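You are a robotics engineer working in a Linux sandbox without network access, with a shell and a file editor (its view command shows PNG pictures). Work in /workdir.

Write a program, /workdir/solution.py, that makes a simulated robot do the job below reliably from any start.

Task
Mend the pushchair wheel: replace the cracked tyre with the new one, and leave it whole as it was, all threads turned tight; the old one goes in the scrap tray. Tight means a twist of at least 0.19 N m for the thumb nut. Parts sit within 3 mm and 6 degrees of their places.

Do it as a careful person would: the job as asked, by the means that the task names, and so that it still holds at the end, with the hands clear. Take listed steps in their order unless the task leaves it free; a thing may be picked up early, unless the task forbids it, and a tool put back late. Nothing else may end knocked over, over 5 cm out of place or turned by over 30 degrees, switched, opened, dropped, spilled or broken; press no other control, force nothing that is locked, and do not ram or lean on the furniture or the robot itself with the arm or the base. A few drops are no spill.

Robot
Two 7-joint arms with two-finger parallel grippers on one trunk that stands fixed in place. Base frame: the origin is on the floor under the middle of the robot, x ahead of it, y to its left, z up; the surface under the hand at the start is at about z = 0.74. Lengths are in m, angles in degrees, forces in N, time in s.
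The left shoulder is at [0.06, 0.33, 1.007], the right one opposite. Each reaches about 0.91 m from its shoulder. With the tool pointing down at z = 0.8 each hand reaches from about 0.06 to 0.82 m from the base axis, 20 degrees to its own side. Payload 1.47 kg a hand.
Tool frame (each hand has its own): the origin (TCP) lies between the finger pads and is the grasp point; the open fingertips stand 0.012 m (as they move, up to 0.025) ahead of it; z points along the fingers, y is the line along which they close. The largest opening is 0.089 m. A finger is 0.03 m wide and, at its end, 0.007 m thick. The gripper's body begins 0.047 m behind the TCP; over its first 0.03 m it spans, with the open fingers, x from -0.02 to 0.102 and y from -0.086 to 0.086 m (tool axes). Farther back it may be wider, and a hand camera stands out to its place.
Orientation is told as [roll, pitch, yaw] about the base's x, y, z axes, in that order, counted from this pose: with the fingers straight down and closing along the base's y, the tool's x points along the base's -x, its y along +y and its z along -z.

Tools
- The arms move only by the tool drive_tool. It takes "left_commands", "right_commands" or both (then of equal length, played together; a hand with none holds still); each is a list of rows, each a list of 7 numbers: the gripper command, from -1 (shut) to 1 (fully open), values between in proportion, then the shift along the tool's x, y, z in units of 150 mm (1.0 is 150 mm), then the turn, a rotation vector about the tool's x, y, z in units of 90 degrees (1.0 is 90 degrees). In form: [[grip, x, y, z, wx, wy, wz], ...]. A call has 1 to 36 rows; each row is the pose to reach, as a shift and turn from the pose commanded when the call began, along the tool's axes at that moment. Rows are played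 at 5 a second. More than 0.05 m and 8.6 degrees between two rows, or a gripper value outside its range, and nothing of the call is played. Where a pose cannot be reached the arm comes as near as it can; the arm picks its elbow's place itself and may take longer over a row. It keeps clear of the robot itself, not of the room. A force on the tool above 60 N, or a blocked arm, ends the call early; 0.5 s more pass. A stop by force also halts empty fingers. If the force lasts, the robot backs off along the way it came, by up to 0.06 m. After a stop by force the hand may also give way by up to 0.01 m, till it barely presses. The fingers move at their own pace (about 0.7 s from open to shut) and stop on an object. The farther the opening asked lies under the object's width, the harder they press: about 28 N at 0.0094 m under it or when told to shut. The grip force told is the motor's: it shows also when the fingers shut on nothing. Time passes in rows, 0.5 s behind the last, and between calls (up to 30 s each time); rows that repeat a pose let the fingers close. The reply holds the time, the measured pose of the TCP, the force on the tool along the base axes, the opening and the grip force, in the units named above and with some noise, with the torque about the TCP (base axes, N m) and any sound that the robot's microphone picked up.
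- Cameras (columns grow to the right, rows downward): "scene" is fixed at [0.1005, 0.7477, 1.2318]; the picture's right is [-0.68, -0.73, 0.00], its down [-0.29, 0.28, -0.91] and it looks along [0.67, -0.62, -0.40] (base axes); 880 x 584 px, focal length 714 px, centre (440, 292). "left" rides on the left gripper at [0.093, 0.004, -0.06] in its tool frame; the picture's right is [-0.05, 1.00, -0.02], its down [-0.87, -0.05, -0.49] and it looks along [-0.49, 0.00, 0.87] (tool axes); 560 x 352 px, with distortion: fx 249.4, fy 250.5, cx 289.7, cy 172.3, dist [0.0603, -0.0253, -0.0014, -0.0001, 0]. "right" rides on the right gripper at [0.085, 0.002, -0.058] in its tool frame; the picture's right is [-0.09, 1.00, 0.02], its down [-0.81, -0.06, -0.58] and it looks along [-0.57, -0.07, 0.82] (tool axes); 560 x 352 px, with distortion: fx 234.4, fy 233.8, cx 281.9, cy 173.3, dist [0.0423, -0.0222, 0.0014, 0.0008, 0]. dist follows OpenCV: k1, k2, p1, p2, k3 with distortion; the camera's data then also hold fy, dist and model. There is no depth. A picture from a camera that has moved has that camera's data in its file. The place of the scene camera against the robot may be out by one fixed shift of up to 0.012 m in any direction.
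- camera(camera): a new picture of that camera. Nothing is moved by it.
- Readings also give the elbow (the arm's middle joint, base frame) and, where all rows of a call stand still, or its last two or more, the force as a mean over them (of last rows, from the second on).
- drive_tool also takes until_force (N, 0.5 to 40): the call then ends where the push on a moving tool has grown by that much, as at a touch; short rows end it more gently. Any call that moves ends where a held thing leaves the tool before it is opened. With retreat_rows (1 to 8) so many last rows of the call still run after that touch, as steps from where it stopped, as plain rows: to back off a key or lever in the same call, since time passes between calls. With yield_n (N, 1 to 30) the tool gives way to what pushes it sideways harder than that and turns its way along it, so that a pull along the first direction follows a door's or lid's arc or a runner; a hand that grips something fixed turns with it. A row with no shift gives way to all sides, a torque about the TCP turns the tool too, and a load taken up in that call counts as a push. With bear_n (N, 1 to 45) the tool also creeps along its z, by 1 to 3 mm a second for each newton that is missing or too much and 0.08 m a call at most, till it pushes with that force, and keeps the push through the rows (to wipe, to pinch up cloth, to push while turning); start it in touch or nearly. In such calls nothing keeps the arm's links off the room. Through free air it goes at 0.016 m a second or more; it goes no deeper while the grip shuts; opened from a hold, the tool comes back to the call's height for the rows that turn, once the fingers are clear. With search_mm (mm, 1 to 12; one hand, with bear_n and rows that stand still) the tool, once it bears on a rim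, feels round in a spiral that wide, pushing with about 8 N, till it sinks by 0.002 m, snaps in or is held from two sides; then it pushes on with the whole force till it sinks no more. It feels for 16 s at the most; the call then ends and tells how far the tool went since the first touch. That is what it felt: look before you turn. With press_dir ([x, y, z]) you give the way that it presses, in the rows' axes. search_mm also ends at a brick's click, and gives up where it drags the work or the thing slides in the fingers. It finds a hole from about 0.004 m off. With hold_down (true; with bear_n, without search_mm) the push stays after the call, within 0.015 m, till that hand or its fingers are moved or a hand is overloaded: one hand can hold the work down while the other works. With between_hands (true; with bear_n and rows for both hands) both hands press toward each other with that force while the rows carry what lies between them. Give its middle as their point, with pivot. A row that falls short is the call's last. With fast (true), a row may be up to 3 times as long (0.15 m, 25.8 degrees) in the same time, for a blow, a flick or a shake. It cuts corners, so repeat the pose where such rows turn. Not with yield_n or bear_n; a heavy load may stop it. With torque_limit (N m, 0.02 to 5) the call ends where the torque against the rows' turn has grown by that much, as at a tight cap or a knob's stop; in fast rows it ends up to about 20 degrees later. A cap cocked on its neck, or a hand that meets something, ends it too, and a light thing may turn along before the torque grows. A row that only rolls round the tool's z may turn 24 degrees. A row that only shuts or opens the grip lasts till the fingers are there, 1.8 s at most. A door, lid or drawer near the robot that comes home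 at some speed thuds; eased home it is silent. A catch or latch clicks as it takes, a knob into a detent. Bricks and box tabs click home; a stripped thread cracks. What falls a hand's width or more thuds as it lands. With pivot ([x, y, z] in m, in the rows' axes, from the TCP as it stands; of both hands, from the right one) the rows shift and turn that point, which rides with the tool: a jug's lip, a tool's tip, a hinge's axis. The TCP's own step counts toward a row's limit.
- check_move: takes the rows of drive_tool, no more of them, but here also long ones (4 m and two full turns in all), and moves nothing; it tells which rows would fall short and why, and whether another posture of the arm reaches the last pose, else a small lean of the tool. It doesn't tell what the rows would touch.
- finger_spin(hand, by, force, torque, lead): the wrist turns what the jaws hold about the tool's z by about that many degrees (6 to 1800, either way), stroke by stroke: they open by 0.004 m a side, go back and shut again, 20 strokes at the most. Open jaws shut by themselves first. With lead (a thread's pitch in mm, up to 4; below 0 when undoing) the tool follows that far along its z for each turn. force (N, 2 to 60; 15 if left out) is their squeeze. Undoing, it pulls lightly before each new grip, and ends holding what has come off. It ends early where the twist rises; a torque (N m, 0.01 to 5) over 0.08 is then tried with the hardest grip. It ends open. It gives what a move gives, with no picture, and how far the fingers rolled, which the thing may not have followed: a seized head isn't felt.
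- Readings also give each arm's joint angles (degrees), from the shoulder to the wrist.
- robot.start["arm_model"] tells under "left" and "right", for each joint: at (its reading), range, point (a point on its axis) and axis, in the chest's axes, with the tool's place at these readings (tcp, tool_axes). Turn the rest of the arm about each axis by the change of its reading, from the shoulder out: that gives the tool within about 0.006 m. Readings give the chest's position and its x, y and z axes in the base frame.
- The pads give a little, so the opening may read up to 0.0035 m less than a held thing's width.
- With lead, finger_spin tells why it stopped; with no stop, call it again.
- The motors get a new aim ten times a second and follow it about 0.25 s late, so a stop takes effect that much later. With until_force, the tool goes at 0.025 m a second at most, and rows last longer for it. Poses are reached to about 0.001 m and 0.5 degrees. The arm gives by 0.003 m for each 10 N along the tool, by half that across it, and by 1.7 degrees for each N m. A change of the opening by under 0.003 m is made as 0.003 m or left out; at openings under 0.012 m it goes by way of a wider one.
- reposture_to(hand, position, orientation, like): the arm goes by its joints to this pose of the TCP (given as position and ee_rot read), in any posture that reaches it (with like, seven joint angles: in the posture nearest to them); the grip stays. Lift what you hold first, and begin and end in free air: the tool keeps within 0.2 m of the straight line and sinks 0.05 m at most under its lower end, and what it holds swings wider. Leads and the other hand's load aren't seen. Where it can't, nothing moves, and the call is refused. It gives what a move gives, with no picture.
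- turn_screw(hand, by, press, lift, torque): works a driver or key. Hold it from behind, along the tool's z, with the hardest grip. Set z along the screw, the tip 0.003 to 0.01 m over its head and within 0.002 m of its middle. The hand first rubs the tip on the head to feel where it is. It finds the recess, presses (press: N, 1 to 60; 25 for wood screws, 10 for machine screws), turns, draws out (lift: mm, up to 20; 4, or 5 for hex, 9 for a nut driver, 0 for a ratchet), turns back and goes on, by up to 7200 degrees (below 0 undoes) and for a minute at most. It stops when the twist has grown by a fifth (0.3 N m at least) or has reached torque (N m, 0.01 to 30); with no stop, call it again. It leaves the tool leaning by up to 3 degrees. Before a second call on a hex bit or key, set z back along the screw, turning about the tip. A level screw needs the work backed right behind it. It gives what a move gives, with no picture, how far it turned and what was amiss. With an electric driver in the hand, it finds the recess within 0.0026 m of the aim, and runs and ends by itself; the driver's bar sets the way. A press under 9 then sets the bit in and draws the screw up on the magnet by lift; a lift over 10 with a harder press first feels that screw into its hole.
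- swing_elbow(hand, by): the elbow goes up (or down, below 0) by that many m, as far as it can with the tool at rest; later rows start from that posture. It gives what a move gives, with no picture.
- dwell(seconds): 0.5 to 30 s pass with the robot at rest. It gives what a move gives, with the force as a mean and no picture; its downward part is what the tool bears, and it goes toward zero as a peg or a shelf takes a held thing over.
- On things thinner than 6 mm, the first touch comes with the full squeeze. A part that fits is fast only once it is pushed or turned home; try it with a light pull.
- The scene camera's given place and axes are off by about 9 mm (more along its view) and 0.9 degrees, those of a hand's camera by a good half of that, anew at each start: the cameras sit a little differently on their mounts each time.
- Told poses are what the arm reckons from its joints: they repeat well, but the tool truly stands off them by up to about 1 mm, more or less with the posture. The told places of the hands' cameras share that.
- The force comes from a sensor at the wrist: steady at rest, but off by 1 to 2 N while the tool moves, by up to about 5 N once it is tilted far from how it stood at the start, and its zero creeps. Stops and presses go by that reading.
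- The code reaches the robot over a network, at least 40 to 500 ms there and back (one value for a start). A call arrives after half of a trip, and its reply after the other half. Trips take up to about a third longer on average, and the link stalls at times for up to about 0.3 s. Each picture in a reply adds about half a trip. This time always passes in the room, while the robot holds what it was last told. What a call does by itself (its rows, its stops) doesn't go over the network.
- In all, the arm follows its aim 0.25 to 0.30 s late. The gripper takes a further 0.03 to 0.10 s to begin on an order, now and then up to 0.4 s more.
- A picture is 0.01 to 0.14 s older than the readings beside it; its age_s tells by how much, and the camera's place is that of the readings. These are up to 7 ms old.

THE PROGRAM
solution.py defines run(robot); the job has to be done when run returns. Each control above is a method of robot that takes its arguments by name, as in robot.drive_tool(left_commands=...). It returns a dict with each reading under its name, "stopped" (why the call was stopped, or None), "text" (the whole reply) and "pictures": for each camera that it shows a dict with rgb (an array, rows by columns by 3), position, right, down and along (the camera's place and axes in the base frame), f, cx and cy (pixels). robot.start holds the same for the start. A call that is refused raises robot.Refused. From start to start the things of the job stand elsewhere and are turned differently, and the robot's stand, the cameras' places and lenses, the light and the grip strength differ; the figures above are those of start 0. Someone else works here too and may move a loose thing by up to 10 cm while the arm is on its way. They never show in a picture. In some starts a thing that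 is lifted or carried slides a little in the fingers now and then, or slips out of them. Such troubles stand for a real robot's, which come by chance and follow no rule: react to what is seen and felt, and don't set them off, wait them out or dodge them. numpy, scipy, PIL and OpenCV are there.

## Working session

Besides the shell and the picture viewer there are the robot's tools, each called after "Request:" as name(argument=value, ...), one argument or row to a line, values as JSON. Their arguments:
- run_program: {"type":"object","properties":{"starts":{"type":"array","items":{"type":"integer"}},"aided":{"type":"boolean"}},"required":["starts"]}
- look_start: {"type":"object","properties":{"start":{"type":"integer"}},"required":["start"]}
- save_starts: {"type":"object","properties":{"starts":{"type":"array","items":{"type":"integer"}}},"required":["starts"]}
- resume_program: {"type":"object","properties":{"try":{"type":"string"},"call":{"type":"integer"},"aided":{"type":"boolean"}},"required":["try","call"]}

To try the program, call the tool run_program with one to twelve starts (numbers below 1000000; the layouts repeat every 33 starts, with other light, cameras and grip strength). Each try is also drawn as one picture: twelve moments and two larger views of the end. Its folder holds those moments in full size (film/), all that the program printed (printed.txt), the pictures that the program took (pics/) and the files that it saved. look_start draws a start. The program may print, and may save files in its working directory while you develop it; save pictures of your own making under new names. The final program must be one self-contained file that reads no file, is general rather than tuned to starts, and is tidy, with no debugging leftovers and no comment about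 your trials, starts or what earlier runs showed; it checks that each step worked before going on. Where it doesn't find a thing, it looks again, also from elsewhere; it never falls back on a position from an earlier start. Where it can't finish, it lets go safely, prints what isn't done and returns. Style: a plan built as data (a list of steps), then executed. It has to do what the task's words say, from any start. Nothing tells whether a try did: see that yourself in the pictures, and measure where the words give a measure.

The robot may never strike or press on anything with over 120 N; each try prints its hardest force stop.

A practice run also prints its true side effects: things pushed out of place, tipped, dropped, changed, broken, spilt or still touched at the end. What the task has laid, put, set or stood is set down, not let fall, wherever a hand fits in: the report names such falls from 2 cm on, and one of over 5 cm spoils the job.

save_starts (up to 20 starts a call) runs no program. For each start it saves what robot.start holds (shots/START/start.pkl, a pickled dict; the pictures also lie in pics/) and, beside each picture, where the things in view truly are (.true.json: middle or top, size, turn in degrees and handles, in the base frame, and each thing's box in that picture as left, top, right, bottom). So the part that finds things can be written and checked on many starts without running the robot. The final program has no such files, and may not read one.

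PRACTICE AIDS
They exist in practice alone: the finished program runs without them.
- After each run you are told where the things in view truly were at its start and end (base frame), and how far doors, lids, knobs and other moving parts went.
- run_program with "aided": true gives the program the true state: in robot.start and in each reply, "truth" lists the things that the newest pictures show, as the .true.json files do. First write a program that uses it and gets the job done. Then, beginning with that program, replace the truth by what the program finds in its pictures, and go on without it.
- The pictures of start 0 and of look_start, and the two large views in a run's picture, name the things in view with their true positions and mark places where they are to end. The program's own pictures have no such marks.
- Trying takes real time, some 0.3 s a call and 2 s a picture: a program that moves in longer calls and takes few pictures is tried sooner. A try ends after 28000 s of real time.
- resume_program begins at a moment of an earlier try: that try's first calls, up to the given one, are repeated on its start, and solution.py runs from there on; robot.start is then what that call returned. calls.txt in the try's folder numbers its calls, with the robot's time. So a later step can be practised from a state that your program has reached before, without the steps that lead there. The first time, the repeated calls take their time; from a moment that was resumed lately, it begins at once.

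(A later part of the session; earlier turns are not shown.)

View /tmp/ov0.png

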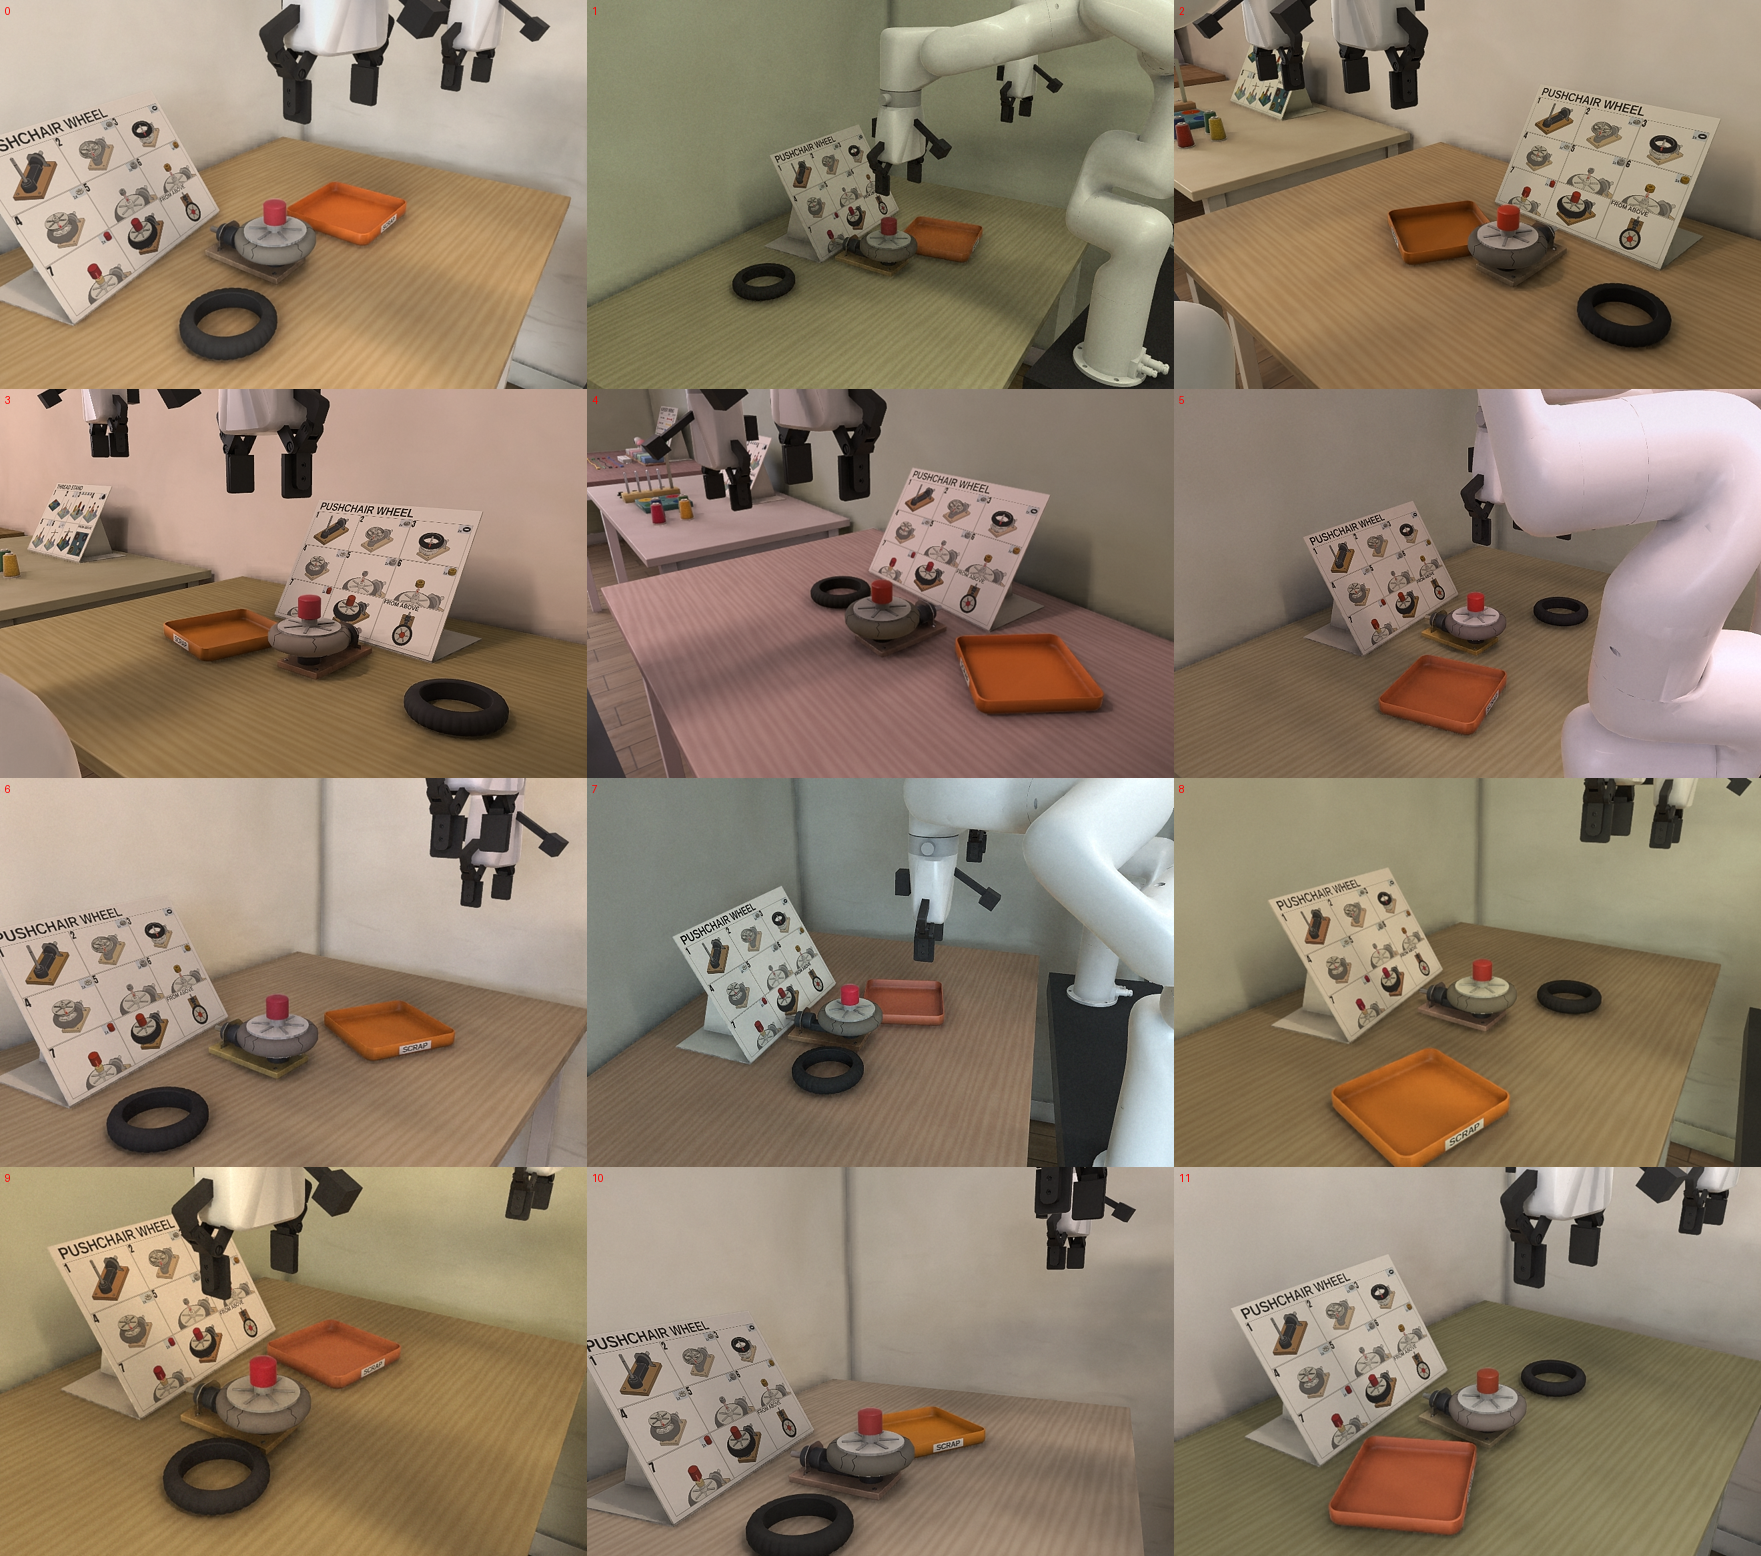

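View /tmp/ov1.png

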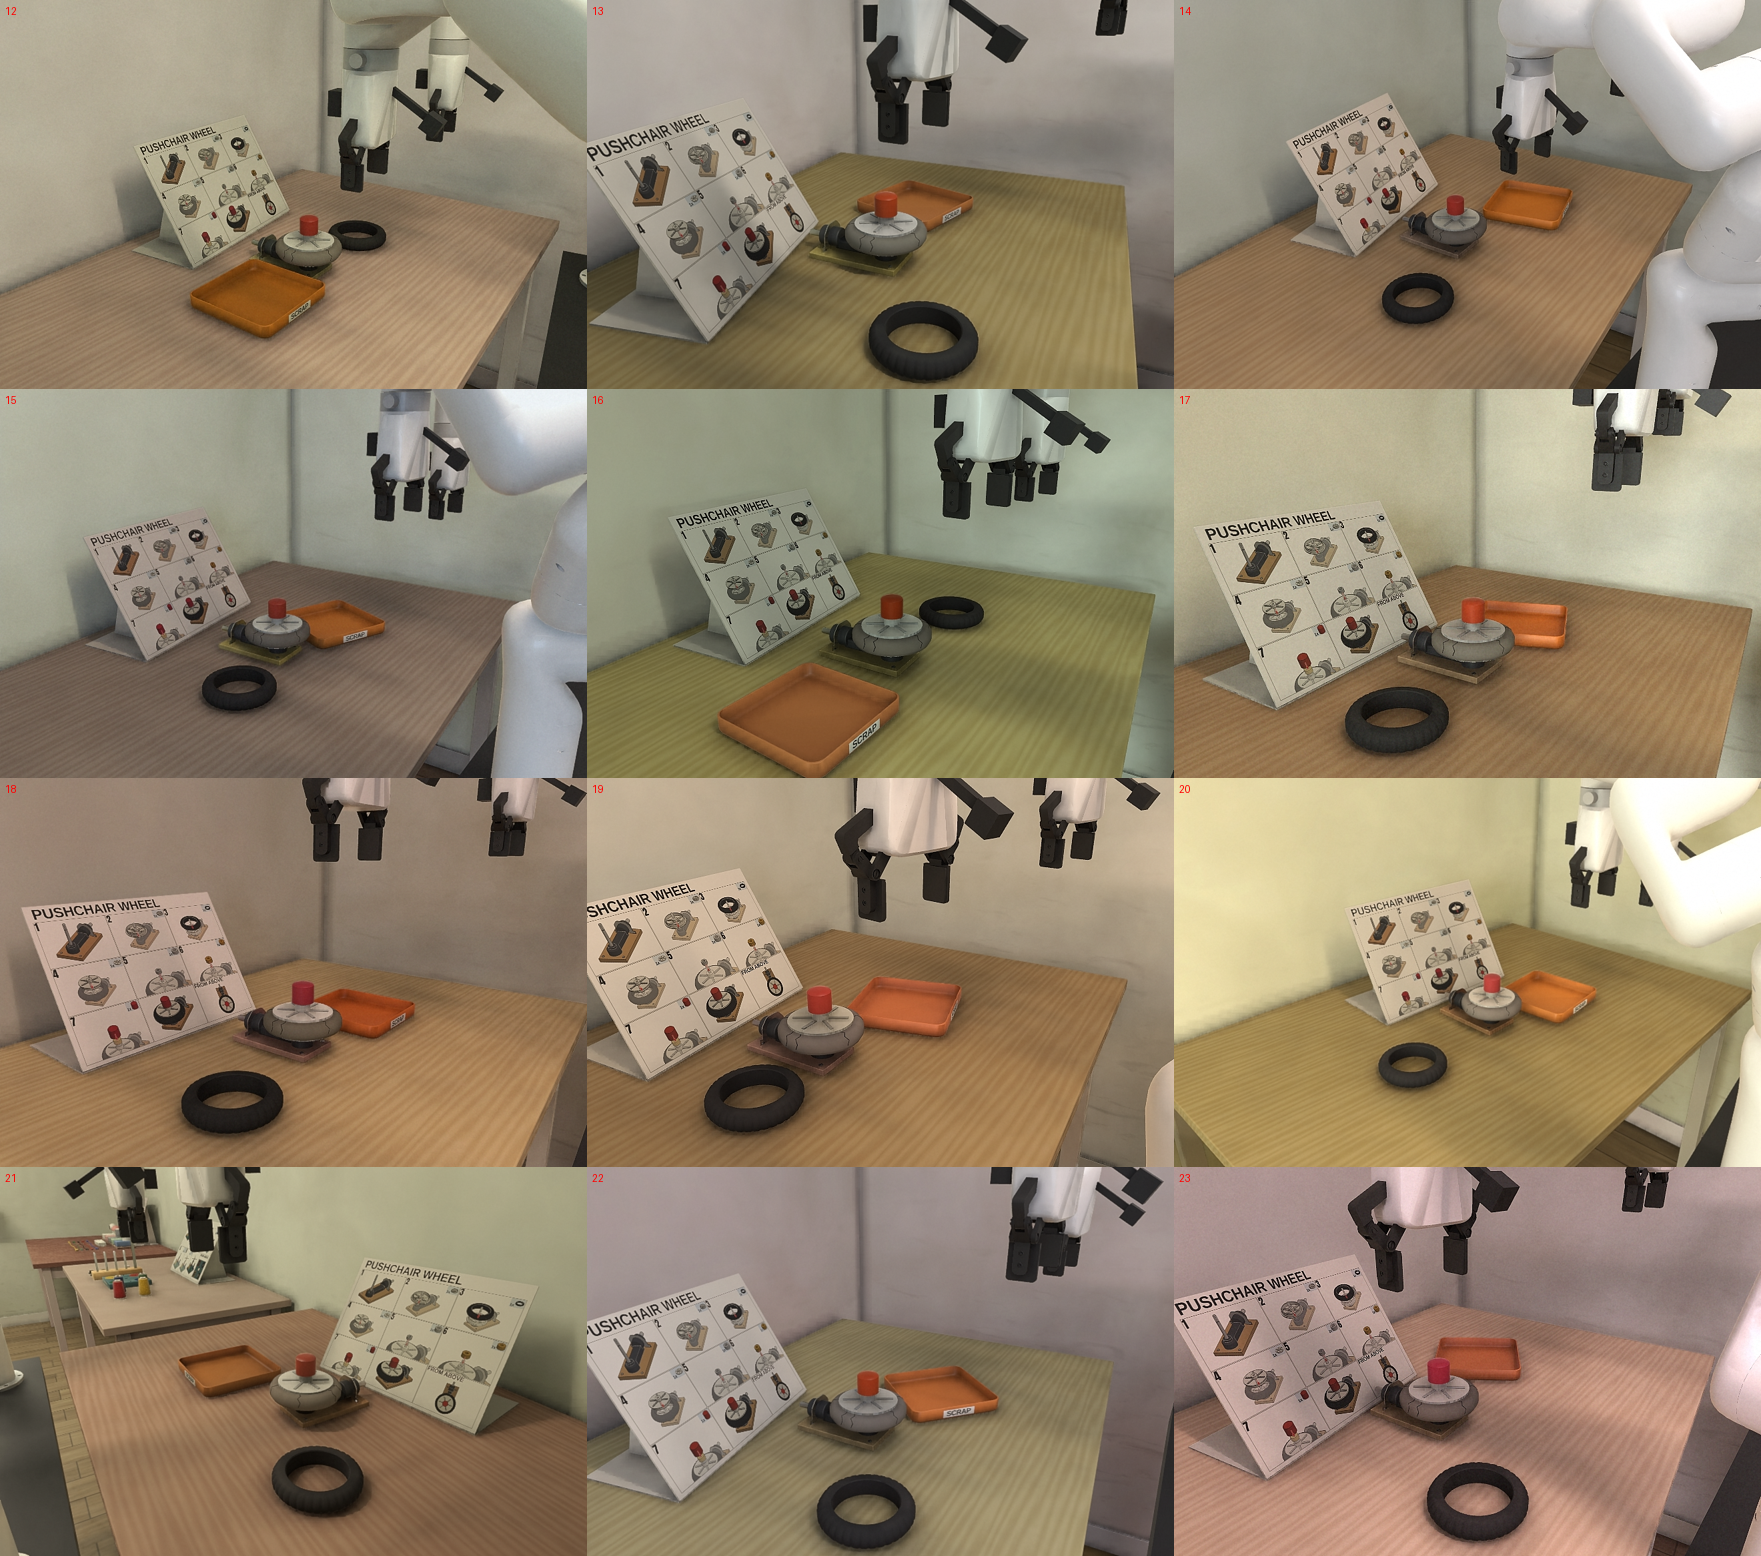

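```bash
cd /workdir; cat > /tmp/ov2.py <<'E'
import pickle,json,numpy as np
from PIL import Image,ImageDraw
for s in range(33):
    T={}
    for c in ('scene','left','right'):
        for t in json.load(open(f'shots/{s}/pics/000_{c}.true.json'))['things']: T[t['name']]=t
    w=np.array(T['hub cap']['centre'][:2]);
    print(s,w,'tyre',np.round(np.array(T['new tyre']['centre'][:2])-w,3),'tray',np.round(np.array(T['scrap']['top'][:2])-w,3) if 'scrap' in T else None, T.get('scrap',{}).get('size'),T.get('scrap',{}).get('yaw'), [k for k in T if k not in ('new tyre','outer rim','hub cap','cracked tyre','scrap','scrap tray','inner rim')])
W=Image.new('RGB',(560*3,352*4))
for i,s in enumerate([2,4,7,21,28,30]):
    d=pickle.load(open(f'shots/{s}/start.pkl','rb'))
    for j,c in enumerate(('left','right')):
        W.paste(Image.fromarray(d['pictures'][c]['rgb']),(560*(i%3),352*(2*(i//3)+j)))
W.save('/tmp/h.png')
E
python3 /tmp/ov2.py
```

```text
0 [0.648 0.264] tyre [-0.078  0.164] tray [ 0.041 -0.249] [0.194, 0.194] -80.0 []
1 [0.621 0.285] tyre [0.154 0.27 ] tray [-0.018 -0.203] [0.194, 0.194] -72.0 []
2 [ 0.649 -0.092] tyre [ 0.035 -0.226] tray [-0.004  0.184] [0.194, 0.194] -113.0 []
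3 [0.646 0.207] tyre [ 0.053 -0.267] tray [-0.037  0.222] [0.194, 0.194] -92.0 []
4 [0.64 0.12] tyre [0.062 0.227] tray [ 0.11  -0.246] [0.194, 0.194] -127.0 []
5 [ 0.635 -0.107] tyre [-0.063 -0.271] tray [-0.103  0.208] [0.194, 0.194] -71.0 []
6 [0.71  0.136] tyre [-0.024  0.256] tray [-0.055 -0.249] [0.194, 0.194] -111.0 []
7 [0.61  0.028] tyre [0.002 0.149] tray [-0.081 -0.187] [0.194, 0.194] -80.0 []
8 [ 0.652 -0.102] tyre [-0.13  -0.177] tray [-0.064  0.311] [0.194, 0.194] -107.0 []
9 [0.622 0.228] tyre [-0.025  0.128] tray [ 0.066 -0.294] [0.194, 0.194] -98.0 []
10 [0.636 0.375] tyre [-0.025  0.174] tray [ 0.071 -0.241] [0.194, 0.194] -112.0 []
11 [0.643 0.123] tyre [ 0.015 -0.251] tray [-0.006  0.208] [0.194, 0.194] -57.0 []
12 [ 0.649 -0.078] tyre [-0.029 -0.207] tray [0.028 0.16 ] [0.194, 0.194] -97.0 []
13 [0.662 0.171] tyre [-0.164  0.179] tray [ 0.072 -0.254] [0.194, 0.194] -100.0 []
14 [0.644 0.162] tyre [-0.09   0.208] tray [-0.014 -0.269] [0.194, 0.194] -70.0 []
15 [0.644 0.146] tyre [-0.052  0.18 ] tray [-0.008 -0.2  ] [0.194, 0.194] -111.0 []
16 [0.625 0.243] tyre [ 0.03  -0.249] tray [-0.022  0.219] [0.194, 0.194] -85.0 []
17 [0.635 0.159] tyre [0.002 0.212] tray [ 0.014 -0.226] [0.194, 0.194] -73.0 []
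18 [0.618 0.085] tyre [-0.048  0.23 ] tray [ 0.017 -0.223] [0.194, 0.194] -89.0 []
19 [0.658 0.159] tyre [-0.027  0.152] tray [ 0.023 -0.241] [0.194, 0.194] -64.0 []
20 [0.695 0.116] tyre [0.007 0.262] tray [-0.034 -0.201] [0.194, 0.194] -90.0 []
21 [ 0.609 -0.168] tyre [-0.106 -0.194] tray [-0.051  0.266] [0.194, 0.194] -90.0 []
22 [0.651 0.073] tyre [-0.127  0.192] tray [-0.038 -0.224] [0.194, 0.194] -129.0 []
23 [0.61  0.267] tyre [-0.193  0.126] tray [ 0.126 -0.266] [0.194, 0.194] -52.0 []
24 [0.68  0.298] tyre [-0.092  0.224] tray [-0.013 -0.232] [0.194, 0.194] -111.0 []
25 [0.663 0.064] tyre [0.048 0.15 ] tray [-0.041 -0.277] [0.194, 0.194] -120.0 []
26 [ 0.675 -0.169] tyre [ 0.027 -0.251] tray [-0.077  0.269] [0.194, 0.194] -89.0 []
27 [ 0.682 -0.165] tyre [-0.025 -0.286] tray [0.035 0.212] [0.194, 0.194] -58.0 []
28 [0.637 0.284] tyre [-0.182  0.173] tray [ 0.017 -0.28 ] [0.194, 0.194] -79.0 []
29 [ 0.616 -0.144] tyre [ 0.008 -0.27 ] tray [-0.038  0.204] [0.194, 0.194] -107.0 []
30 [ 0.679 -0.168] tyre [-0.037 -0.318] tray [-0.016  0.172] [0.194, 0.194] -65.0 []
31 [0.63  0.131] tyre [-0.095  0.142] tray [-0.046 -0.184] [0.194, 0.194] -101.0 []
32 [0.676 0.166] tyre [-0.018  0.279] tray [ 0.062 -0.269] [0.194, 0.194] -85.0 []
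```

View /tmp/h.png

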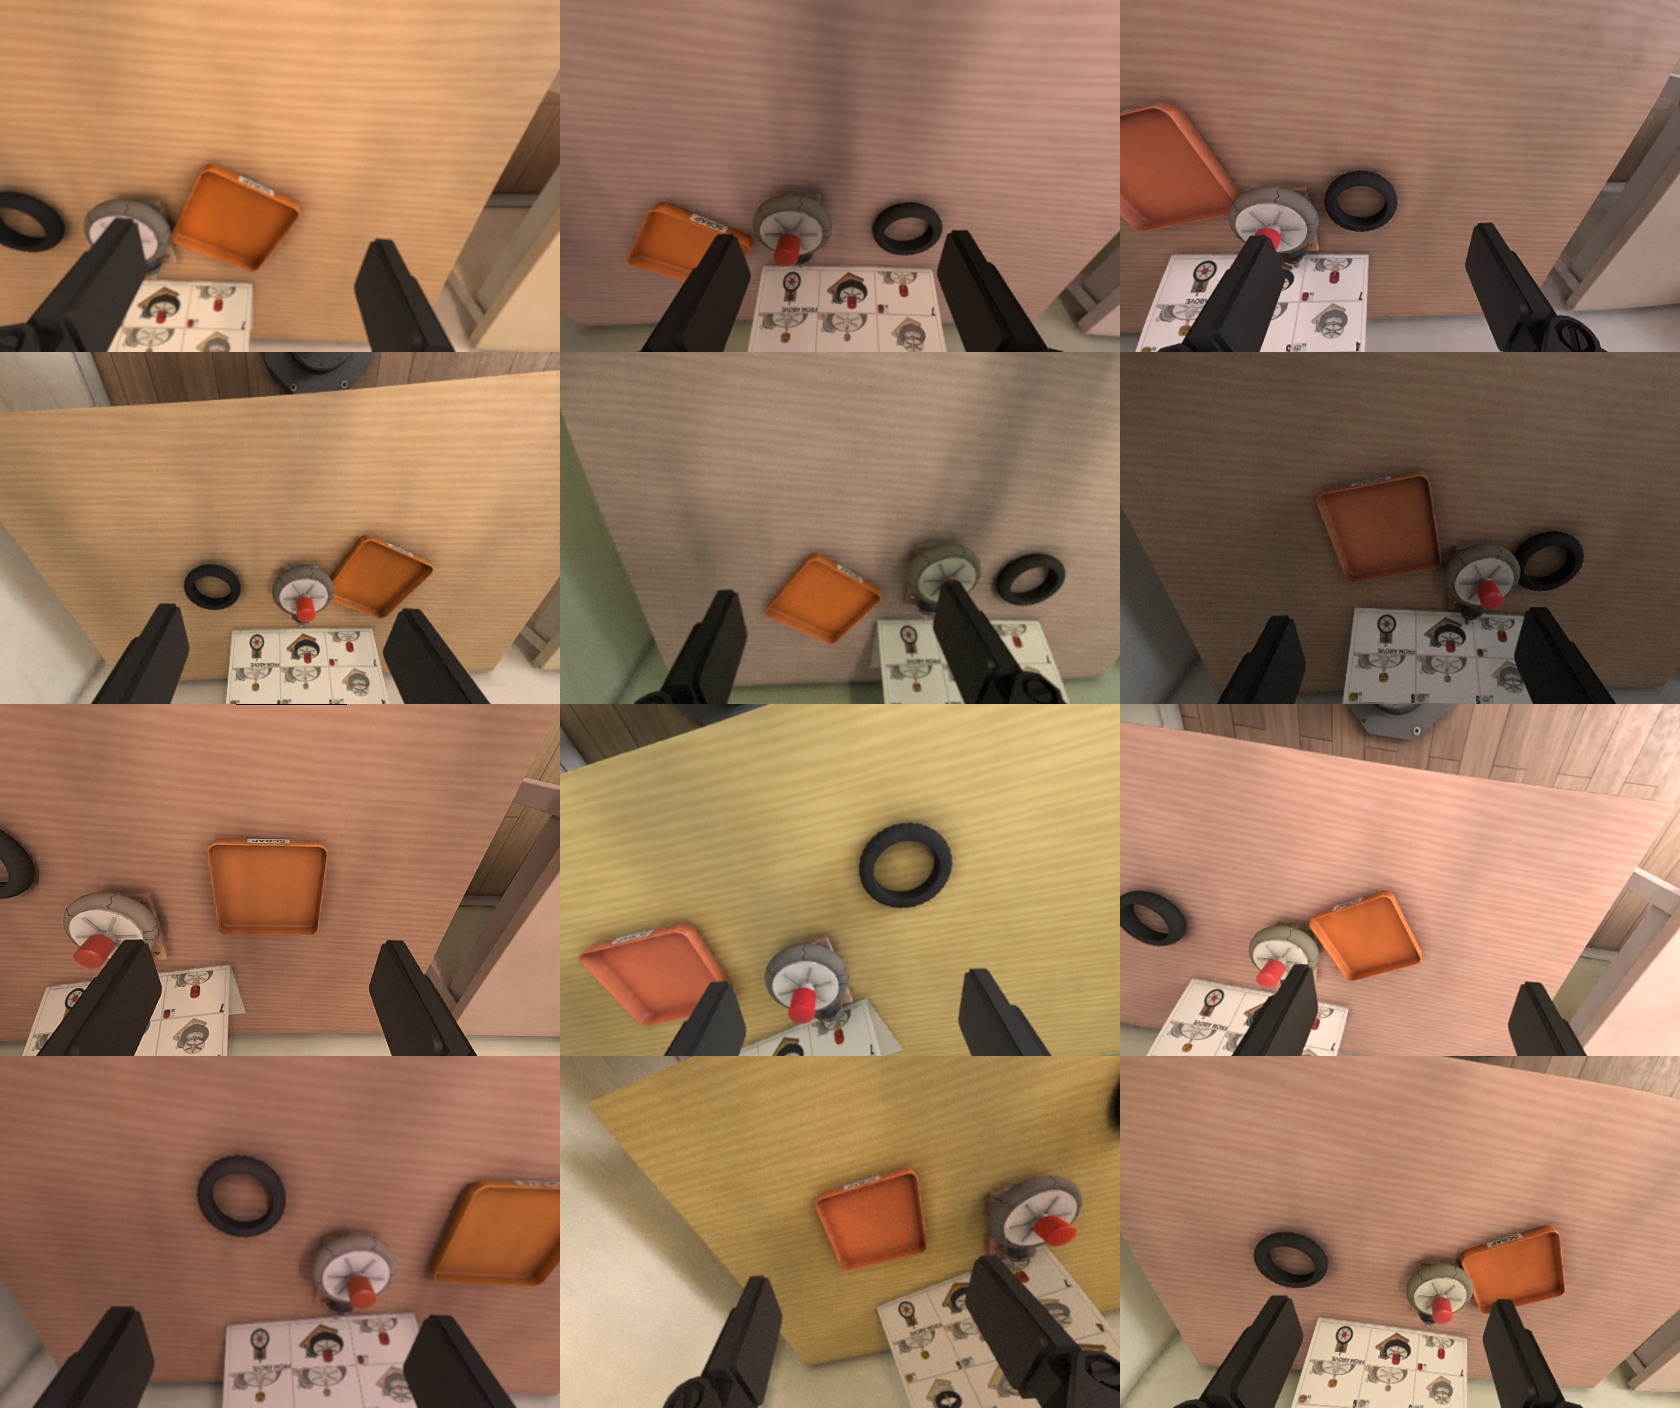

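```bash
mkdir -p /workdir/dev; cd /workdir/dev; cat > xlib.py <<'E'
import numpy as np, pickle, json
from scipy.spatial.transform import Rotation as Rot
R0=np.diag([-1.,1.,-1.])
def rot(rpy): return Rot.from_euler('xyz',rpy,degrees=True).as_matrix()@R0
def grip_of(gap): return float(np.clip(gap/0.089*2-1,-1,1))
class X:
    def __init__(s,robot,g=None):
        s.r=robot; s.last=robot.start; s.g=g or {'left':1.,'right':1.}; s.n=0; s.log=[]
    def pose(s,h): return np.array(s.last[h+'_position']),rot(s.last[h+'_ee_rot'])
    def show(s,h,tag=''):
        l=s.last
        print(tag,'t',l['time'],'p',l[h+'_position'],'r',l[h+'_ee_rot'],'F',l[h+'_contact_force'],'T',l[h+'_wrist_torque'],'gap',l[h+'_finger_gap'],l[h+'_finger_force'],'stop',l['stopped'])
        extra=[x for x in l['text'].split('\n') if not x.startswith(('left_','right_','time','chest'))]
        if extra: print('     ',extra)
    def truth(s,name):
        t=s.last.get('truth'); t=t['things'] if isinstance(t,dict) else t
        for x in t or []:
            if x['name']==name: return x
    def ptruth(s):
        t=s.last.get('truth'); t=t['things'] if isinstance(t,dict) else t
        for x in t or []: print('      *',x['name'],x.get('centre'),x.get('size'),x.get('yaw'),x.get('tilt'),x.get('foot_top_z'))
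    def move(s,h,p=None,rpy=None,gap=None,step=0.04,astep=8,hold=0,tag='',d=None,**kw):
        p0,Ra=s.pose(h)
        p=p0 if p is None else np.array(p,float)
        if d is not None: p=p0+np.array(d)
        Rb=Ra if rpy is None else rot(rpy)
        if gap is not None: s.g[h]=grip_of(gap)
        dv=Ra.T@(p-p0); w=Rot.from_matrix(Ra.T@Rb).as_rotvec(degrees=True)
        n=int(max(1,np.ceil(np.linalg.norm(dv)/step),np.ceil(np.linalg.norm(w)/astep)))
        rows=[[s.g[h],*(dv*k/n/0.15),*(w*k/n/90)] for k in range(1,n+1)]
        rows+= [rows[-1]]*hold
        rows=[[float(v) for v in r] for r in rows]
        s.last=s.r.drive_tool(**{h+'_commands':rows},**kw)
        s.show(h,tag); return s.last
    def call(s,h,name,tag='',**kw):
        s.last=getattr(s.r,name)(**kw); s.show(h,tag or name); return s.last
    def pic(s,c,name):
        r=s.r.camera(camera=c); P=r['pictures'][c]
        from PIL import Image
        Image.fromarray(P['rgb']).save(name+'.png')
        pickle.dump({'pic':P,'pose':{h:s.pose(h) for h in('left','right')},'gap':{h:s.last[h+'_finger_gap'] for h in('left','right')},'truth':r.get('truth')},open(name+'.pkl','wb'))
        if 'truth' in r: s.last=dict(s.last,truth=r['truth'])
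        return r
E
cat > e1.py <<'E'
def run(robot):
    x=X(robot); h='left'
    print(type(robot.start['truth']))
    c=np.array(x.truth('hub cap')['centre']); z0=x.truth('new tyre')['foot_top_z'][0]
    r=x.move(h,[0.45,0.25,z0+0.06],[0,0,0],tag='over table')
    print(r.keys(), r['pictures'].keys())
    print(r['text'])
    for gap in (0.089,0.06,0.045,0.03,0.02,0.0):
        x.move(h,[0.45,0.25,z0+0.035],[0,0,0],gap=gap,hold=4,tag='gap%.3f'%gap)
        x.move(h,[0.45,0.25,z0+0.005],step=0.002,until_force=3,tag='touch')
        x.call(h,'dwell',seconds=0.5)
    x.move(h,[0.45,0.25,z0+0.2],gap=0.089)
    x.move(h,[c[0],c[1],z0+0.2],[0,0,0],tag='above')
    r=x.pic(h,'a0'); print(r.keys()); print(r['text']); x.ptruth()
    x.move(h,[c[0],c[1],z0+0.125],[0,0,0],tag='down')
    x.pic(h,'a1')
    x.move(h,gap=0.0,tag='shut')
    x.pic(h,'a2')
    for k in range(6):
        x.move(h,d=[0,0,0.003],hold=2,tag='pull')
    x.move(h,d=[0,0,0.04],step=0.01,tag='up')
    x.pic(h,'a3'); x.pic('scene','a3s'); x.ptruth()
E
cat xlib.py e1.py > ../solution.py
```

```text
(no output)
```

Request:
run_program(
  starts=[0],
  aided=true,
)

```text
start 0: the program ran to its end; ended at 52 s after 35 calls; force stops 0; side effects: wr hubcap is still touched; picture: runs/003_start0/film.png
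truly, at the start (base frame, m): new tyre middle [0.57, 0.428, 0.755], turned 1.0 degrees; outer rim middle [0.648, 0.264, 0.816], turned -79.0 degrees; hub cap middle [0.648, 0.264, 0.853], turned -79.0 degrees; cracked tyre middle [0.648, 0.264, 0.799], turned -79.0 degrees; scrap top [0.689, 0.015, 0.744], turned -80.0 degrees; scrap tray middle [0.689, 0.015, 0.754], turned -80.0 degrees
truly, at the end (base frame, m): new tyre middle [0.57, 0.428, 0.755], turned 1.0 degrees; outer rim middle [0.648, 0.264, 0.816], turned -79.0 degrees; axle spacer middle [0.648, 0.264, 0.837], turned -79.0 degrees; thumb nut middle [0.648, 0.264, 0.849], turned -79.0 degrees; hub cap middle [0.648, 0.265, 0.907], turned -76.0 degrees; cracked tyre middle [0.648, 0.264, 0.799], turned -79.0 degrees; scrap top [0.689, 0.015, 0.744], turned -80.0 degrees; scrap tray middle [0.689, 0.015, 0.754], turned -80.0 degrees; wheel leaflet middle [0.908, 0.437, 0.873], turned -67.0 degrees
down t 39.0 p [0.6479, 0.265, 0.8661] r [0.0, 0.0, 0.1] F [-0.1, -0.4, 0.2] T [0.06, -0.03, -0.01] gap 0.0888 0.1 stop None
      ["left joints allow a turn about the tool's z of: [360.0, -20.0]"]
shut t 40.9 p [0.648, 0.2646, 0.8649] r [-0.1, 0.0, 0.0] F [0.2, -1.6, 0.5] T [-0.02, 0.04, 0.0] gap 0.0391 28.1 stop None
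      ["left joints allow a turn about the tool's z of: [360.0, -20.0]"]
pull t 42.5 p [0.648, 0.2646, 0.865] r [0.0, 0.0, 0.0] F [2.7, -0.7, -5.2] T [-0.05, -0.03, -0.04] gap 0.0391 28.2 stop None
      ["left joints allow a turn about the tool's z of: [360.0, -20.0]"]
pull t 43.9 p [0.648, 0.2646, 0.865] r [0.0, 0.1, 0.0] F [5.4, -0.4, -10.4] T [-0.03, -0.1, -0.05] gap 0.0391 27.9 stop None
      ["left joints allow a turn about the tool's z of: [360.0, -20.0]"]
pull t 45.2 p [0.6477, 0.2647, 0.8738] r [0.0, 0.1, 0.1] F [0.1, -0.2, 0.0] T [0.03, 0.02, -0.01] gap 0.0391 27.9 stop None
      ["left joints allow a turn about the tool's z of: [360.0, -20.0]", 'heard: pop']
pull t 46.5 p [0.6481, 0.2646, 0.8769] r [0.0, 0.1, 0.1] F [-0.1, -0.1, -0.1] T [0.01, -0.01, 0.0] gap 0.0391 27.8 stop None
      ["left joints allow a turn about the tool's z of: [360.0, -20.0]"]
pull t 47.8 p [0.6478, 0.2648, 0.8797] r [0.0, 0.1, 0.1] F [0.1, -0.3, -0.2] T [0.04, 0.01, 0.0] gap 0.0391 27.5 stop None
      ["left joints allow a turn about the tool's z of: [360.0, -20.0]"]
pull t 49.1 p [0.6479, 0.2646, 0.8828] r [0.0, 0.1, 0.1] F [0.3, -0.2, -0.2] T [0.03, 0.05, 0.0] gap 0.0391 27.8 stop None
      ["left joints allow a turn about the tool's z of: [360.0, -20.0]"]
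up t 50.8 p [0.6476, 0.2651, 0.9228] r [0.0, 0.1, 0.1] F [0.1, -0.2, -0.4] T [0.03, 0.04, -0.01] gap 0.0391 27.6 stop None
      ["left joints allow a turn about the tool's z of: [360.0, -20.0]"]
      * new tyre [0.57, 0.428, 0.755] [0.144, 0.144, 0.03] 1.0 0 [0.74, 0.77]
      * outer rim [0.648, 0.264, 0.816] [0.11, 0.11, 0.032] -79.0 0 [0.8, 0.832]
      * axle spacer [0.648, 0.264, 0.837] [0.022, 0.022, 0.01] -79.0 0 [0.832, 0.842]
      * thumb nut [0.648, 0.264, 0.849] [0.03, 0.03, 0.014] -79.0 0 [0.842, 0.856]
      * hub cap [0.648, 0.265, 0.907] [0.04, 0.04, 0.036] -76.0 0 [0.889, 0.925]
      * cracked tyre [0.648, 0.264, 0.799] [0.144, 0.144, 0.03] -79.0 0 [0.784, 0.814]
      * scrap None [0.194, 0.194] -80.0 None None
      * scrap tray [0.689, 0.015, 0.754] [0.2, 0.2, 0.028] -80.0 0 [0.74, 0.768]
      * wheel leaflet [0.908, 0.437, 0.873] [0.42, 0.193, 0.265] -67.0 0 [0.74, 1.006]
```

```bash
cd /workdir; ls runs/003_start0 runs/003_start0/pics | head -60; head -90 runs/003_start0/printed.txt | grep -v "joints allow" | cut -c1-400; cat runs/003_start0/calls.txt | cut -c1-100 | tail -18
```

```text
runs/003_start0:
a0.pkl
a0.png
a1.pkl
a1.png
a2.pkl
a2.png
a3.pkl
a3.png
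a3s.pkl
a3s.png
calls.txt
film
film.png
pics
printed.txt
solution.py

runs/003_start0/pics:
000_left.json
000_left.png
000_right.json
000_right.png
000_scene.json
000_scene.png
027_left.json
027_left.png
030_left.json
030_left.png
032_left.json
032_left.png
042_left.json
042_left.png
043_scene.json
043_scene.png
<class 'list'>
over table t 2.6 p [0.45, 0.2499, 0.7996] r [0.0, 0.0, 0.0] F [-0.1, 0.0, -0.2] T [-0.01, -0.01, 0.0] gap 0.0888 0.0 stop None
time: 2.6
left_position: [0.45, 0.2499, 0.7996]
left_ee_rot: [0.0, 0.0, 0.0]
left_contact_force: [-0.1, 0.0, -0.2]
left_wrist_torque: [-0.01, -0.01, 0.0]
left_finger_gap: 0.0888
left_finger_force: 0.0
left_joint angles: [-90.9, -19.6, 104.6, 141.9, 32.2, 37.5, 168.0]
left_elbow: [0.1129, 0.2198, 1.2791]
right_position: [0.4629, 0.005, 1.0709]
right_ee_rot: [0.0, 0.0, 0.0]
right_contact_force: [0.1, -0.2, 0.2]
right_wrist_torque: [0.03, 0.02, -0.01]
right_finger_gap: 0.0888
right_finger_force: 0.1
right_joint angles: [28.7, 9.3, 12.4, 88.8, -2.0, 82.1, -138.8]
right_elbow: [0.1399, -0.2729, 1.2878]
chest position: [0.0002, 0.0001, 1.0069]
chest axes: [[1.0, -0.0001, 0.0], [0.0001, 1.0, 0.0], [0.0, 0.0, 1.0]]
gap0.089 t 4.3 p [0.4502, 0.2496, 0.776] r [0.0, 0.0, 0.0] F [0.1, -0.3, -0.1] T [0.04, 0.01, 0.01] gap 0.0888 0.1 stop None
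touch t 7.7 p [0.4503, 0.2505, 0.7528] r [0.0, 0.0, 0.0] F [0.0, 0.0, 0.1] T [0.01, 0.0, 0.0] gap 0.0888 0.0 stop stopped in row 14 (left hand): the force on the tool changed by as much as was asked; the commanded pose now lies on the row's line, as far along as the tool got
dwell t 8.9 p [0.4503, 0.2504, 0.7529] r [0.0, -0.1, 0.0] F [-0.1, -0.2, 0.2] T [0.03, -0.02, 0.0] gap 0.0888 0.0 stop None
gap0.060 t 10.6 p [0.4498, 0.2499, 0.7744] r [0.0, -0.1, 0.0] F [0.0, -0.1, 0.1] T [0.0, 0.0, 0.0] gap 0.06 0.1 stop None
touch t 13.0 p [0.4501, 0.2499, 0.7617] r [0.0, 0.0, 0.0] F [-0.3, -0.1, 0.6] T [-0.02, -0.02, 0.0] gap 0.06 0.0 stop stopped in row 9 (left hand): the force on the tool changed by as much as was asked; the commanded pose now lies on the row's line, as far along as the tool got
dwell t 14.2 p [0.4499, 0.25, 0.7617] r [0.0, 0.0, 0.0] F [0.2, 0.0, 0.3] T [0.0, -0.01, 0.0] gap 0.06 0.1 stop None
gap0.045 t 15.9 p [0.4498, 0.2502, 0.7746] r [0.0, 0.0, 0.0] F [-0.1, 0.0, -0.1] T [0.01, -0.01, 0.0] gap 0.0449 0.1 stop None
touch t 18.0 p [0.4499, 0.2499, 0.7641] r [0.0, 0.0, 0.0] F [0.1, 0.0, 0.4] T [0.0, 0.02, 0.0] gap 0.0449 0.1 stop stopped in row 7 (left hand): the force on the tool changed by as much as was asked; the commanded pose now lies on the row's line, as far along as the tool got
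dwell t 19.2 p [0.4499, 0.2498, 0.7641] r [0.0, 0.0, 0.0] F [0.0, 0.1, 0.2] T [-0.01, -0.01, 0.01] gap 0.0449 0.0 stop None
gap0.030 t 20.9 p [0.4499, 0.2497, 0.7752] r [0.0, 0.0, 0.0] F [0.1, 0.0, -0.2] T [0.0, 0.01, 0.0] gap 0.0295 0.0 stop None
touch t 23.0 p [0.4505, 0.2499, 0.7653] r [0.0, 0.0, 0.0] F [-0.2, -0.2, 0.3] T [0.04, -0.02, 0.0] gap 0.0295 0.0 stop stopped in row 7 (left hand): the force on the tool changed by as much as was asked; the commanded pose now lies on the row's line, as far along as the tool got
dwell t 24.1 p [0.4505, 0.2499, 0.7653] r [0.0, 0.0, 0.0] F [0.3, 0.1, 0.3] T [-0.01, 0.03, 0.01] gap 0.0295 0.0 stop None
gap0.020 t 25.9 p [0.4494, 0.2507, 0.7748] r [0.0, 0.0, 0.0] F [0.0, 0.0, -0.2] T [0.0, 0.01, 0.0] gap 0.0197 0.1 stop None
touch t 27.9 p [0.4501, 0.2503, 0.7658] r [0.0, 0.0, 0.0] F [0.2, -0.3, 0.1] T [0.04, 0.02, 0.0] gap 0.0197 0.0 stop stopped in row 7 (left hand): the force on the tool changed by as much as was asked; the commanded pose now lies on the row's line, as far along as the tool got
dwell t 29.1 p [0.45, 0.2502, 0.7657] r [0.0, 0.0, 0.0] F [0.1, -0.1, 0.0] T [0.02, 0.02, 0.0] gap 0.0197 0.0 stop None
gap0.000 t 30.8 p [0.4491, 0.2494, 0.7744] r [0.0, 0.0, 0.0] F [0.0, -0.3, 0.1] T [0.05, 0.0, 0.0] gap 0.0 22.7 stop None
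touch t 32.9 p [0.4504, 0.2501, 0.7649] r [0.0, 0.0, 0.0] F [0.1, -0.1, 0.0] T [0.02, 0.02, 0.0] gap 0.0 22.8 stop stopped in row 7 (left hand): the force on the tool changed by as much as was asked; the commanded pose now lies on the row's line, as far along as the tool got
dwell t 34.1 p [0.4502, 0.25, 0.7648] r [0.0, 0.0, 0.0] F [-0.1, -0.2, 0.1] T [0.05, -0.02, 0.0] gap 0.0 22.9 stop None
 t 35.8 p [0.45, 0.2493, 0.94] r [0.0, -0.1, 0.1] F [0.1, -0.5, 0.4] T [0.08, 0.01, 0.01] gap 0.0888 0.1 stop None
above t 37.5 p [0.6484, 0.2636, 0.9394] r [0.0, 0.3, 0.0] F [-0.3, -0.7, -0.1] T [0.09, -0.06, 0.0] gap 0.0888 0.0 stop None
dict_keys(['stopped', 'text', 'taken', 'truth', 'pictures'])
taken
      * new tyre [0.57, 0.428, 0.755] [0.144, 0.144, 0.03] 1.0 0 [0.74, 0.77]
      * outer rim [0.648, 0.264, 0.816] [0.11, 0.11, 0.032] -79.0 0 [0.8, 0.832]
      * hub cap [0.648, 0.264, 0.853] [0.04, 0.04, 0.036] -79.0 0 [0.835, 0.871]
      * cracked tyre [0.648, 0.264, 0.799] [0.144, 0.144, 0.03] -79.0 0 [0.784, 0.814]
      * scrap None [0.194, 0.194] -80.0 None None
      * scrap tray [0.689, 0.015, 0.754] [0.2, 0.2, 0.028] -80.0 0 [0.74, 0.768]
      * wheel leaflet [0.908, 0.437, 0.873] [0.42, 0.193, 0.265] -67.0 0 [0.74, 1.006]
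down t 39.0 p [0.6479, 0.265, 0.8661] r [0.0, 0.0, 0.1] F [-0.1, -0.4, 0.2] T [0.06, -0.03, -0.01] gap 0.0888 0.1 stop None
shut t 40.9 p [0.648, 0.2646, 0.8649] r [-0.1, 0.0, 0.0] F [0.2, -1.6, 0.5] T [-0.02, 0.04, 0.0] gap 0.0391 28.1 stop None
pull t 42.5 p [0.648, 0.2646, 0.865] r [0.0, 0.0, 0.0] F [2.7, -0.7, -5.2] T [-0.05, -0.03, -0.04] gap 0.0391 28.2 stop None
pull t 43.9 p [0.648, 0.2646, 0.865] r [0.0, 0.1, 0.0] F [5.4, -0.4, -10.4] T [-0.03, -0.1, -0.05] gap 0.0391 27.9 stop None
pull t 45.2 p [0.6477, 0.2647, 0.8738] r [0.0, 0.1, 0.1] F [0.1, -0.2, 0.0] T [0.03, 0.02, -0.01] gap 0.0391 27.9 stop None
pull t 46.5 p [0.6481, 0.2646, 0.8769] r [0.0, 0.1, 0.1] F [-0.1, -0.1, -0.1] T [0.01, -0.01, 0.0] gap 0.0391 27.8 stop None
pull t 47.8 p [0.6478, 0.2648, 0.8797] r [0.0, 0.1, 0.1] F [0.1, -0.3, -0.2] T [0.04, 0.01, 0.0] gap 0.0391 27.5 stop None
pull t 49.1 p [0.6479, 0.2646, 0.8828] r [0.0, 0.1, 0.1] F [0.3, -0.2, -0.2] T [0.03, 0.05, 0.0] gap 0.0391 27.8 stop None
up t 50.8 p [0.6476, 0.2651, 0.9228] r [0.0, 0.1, 0.1] F [0.1, -0.2, -0.4] T [0.03, 0.04, -0.01] gap 0.0391 27.6 stop None
      * new tyre [0.57, 0.428, 0.755] [0.144, 0.144, 0.03] 1.0 0 [0.74, 0.77]
      * outer rim [0.648, 0.264, 0.816] [0.11, 0.11, 0.032] -79.0 0 [0.8, 0.832]
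      * axle spacer [0.648, 0.264, 0.837] [0.022, 0.022, 0.01] -79.0 0 [0.832, 0.842]
      * thumb nut [0.648, 0.264, 0.849] [0.03, 0.03, 0.014] -79.0 0 [0.842, 0.856]
      * hub cap [0.648, 0.265, 0.907] [0.04, 0.04, 0.036] -76.0 0 [0.889, 0.925]
18 32.9 s drive_tool
19 34.1 s dwell
20 35.8 s drive_tool
21 37.5 s drive_tool
22 37.7 s camera
23 39.0 s drive_tool
24 39.1 s camera
25 40.9 s drive_tool
26 41.0 s camera
27 42.5 s drive_tool
28 43.9 s drive_tool
29 45.2 s drive_tool
30 46.5 s drive_tool
31 47.8 s drive_tool
32 49.1 s drive_tool
33 50.8 s drive_tool
34 51.0 s camera
35 51.3 s camera
```

```bash
cd /workdir; cat > dev/mont.py <<'E'
import sys
from PIL import Image,ImageDraw
# usage: mont.py out cols scale files...
out,cols,sc=sys.argv[1],int(sys.argv[2]),float(sys.argv[3]); fs=sys.argv[4:]
ims=[]
for f in fs:
    crop=None
    if '@' in f: f,c=f.split('@'); crop=tuple(map(int,c.split(',')))
    im=Image.open(f).convert('RGB')
    if crop: im=im.crop(crop)
    ims.append((f,im))
w,h=ims[0][1].size; w=int(w*sc); h=int(h*sc)
W=Image.new('RGB',(w*cols,h*((len(ims)+cols-1)//cols)))
for i,(f,im) in enumerate(ims):
    im=im.resize((w,h),Image.BICUBIC); ImageDraw.Draw(im).text((3,3),f[-28:],fill='yellow'); W.paste(im,(w*(i%cols),h*(i//cols)))
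W.save(out)
E
r=runs/003_start0; python3 dev/mont.py /tmp/m.png 2 1.5 $r/a0.png $r/a1.png $r/a3.png $r/a3s.png@270,200,550,376
```

```text
(no output)
```

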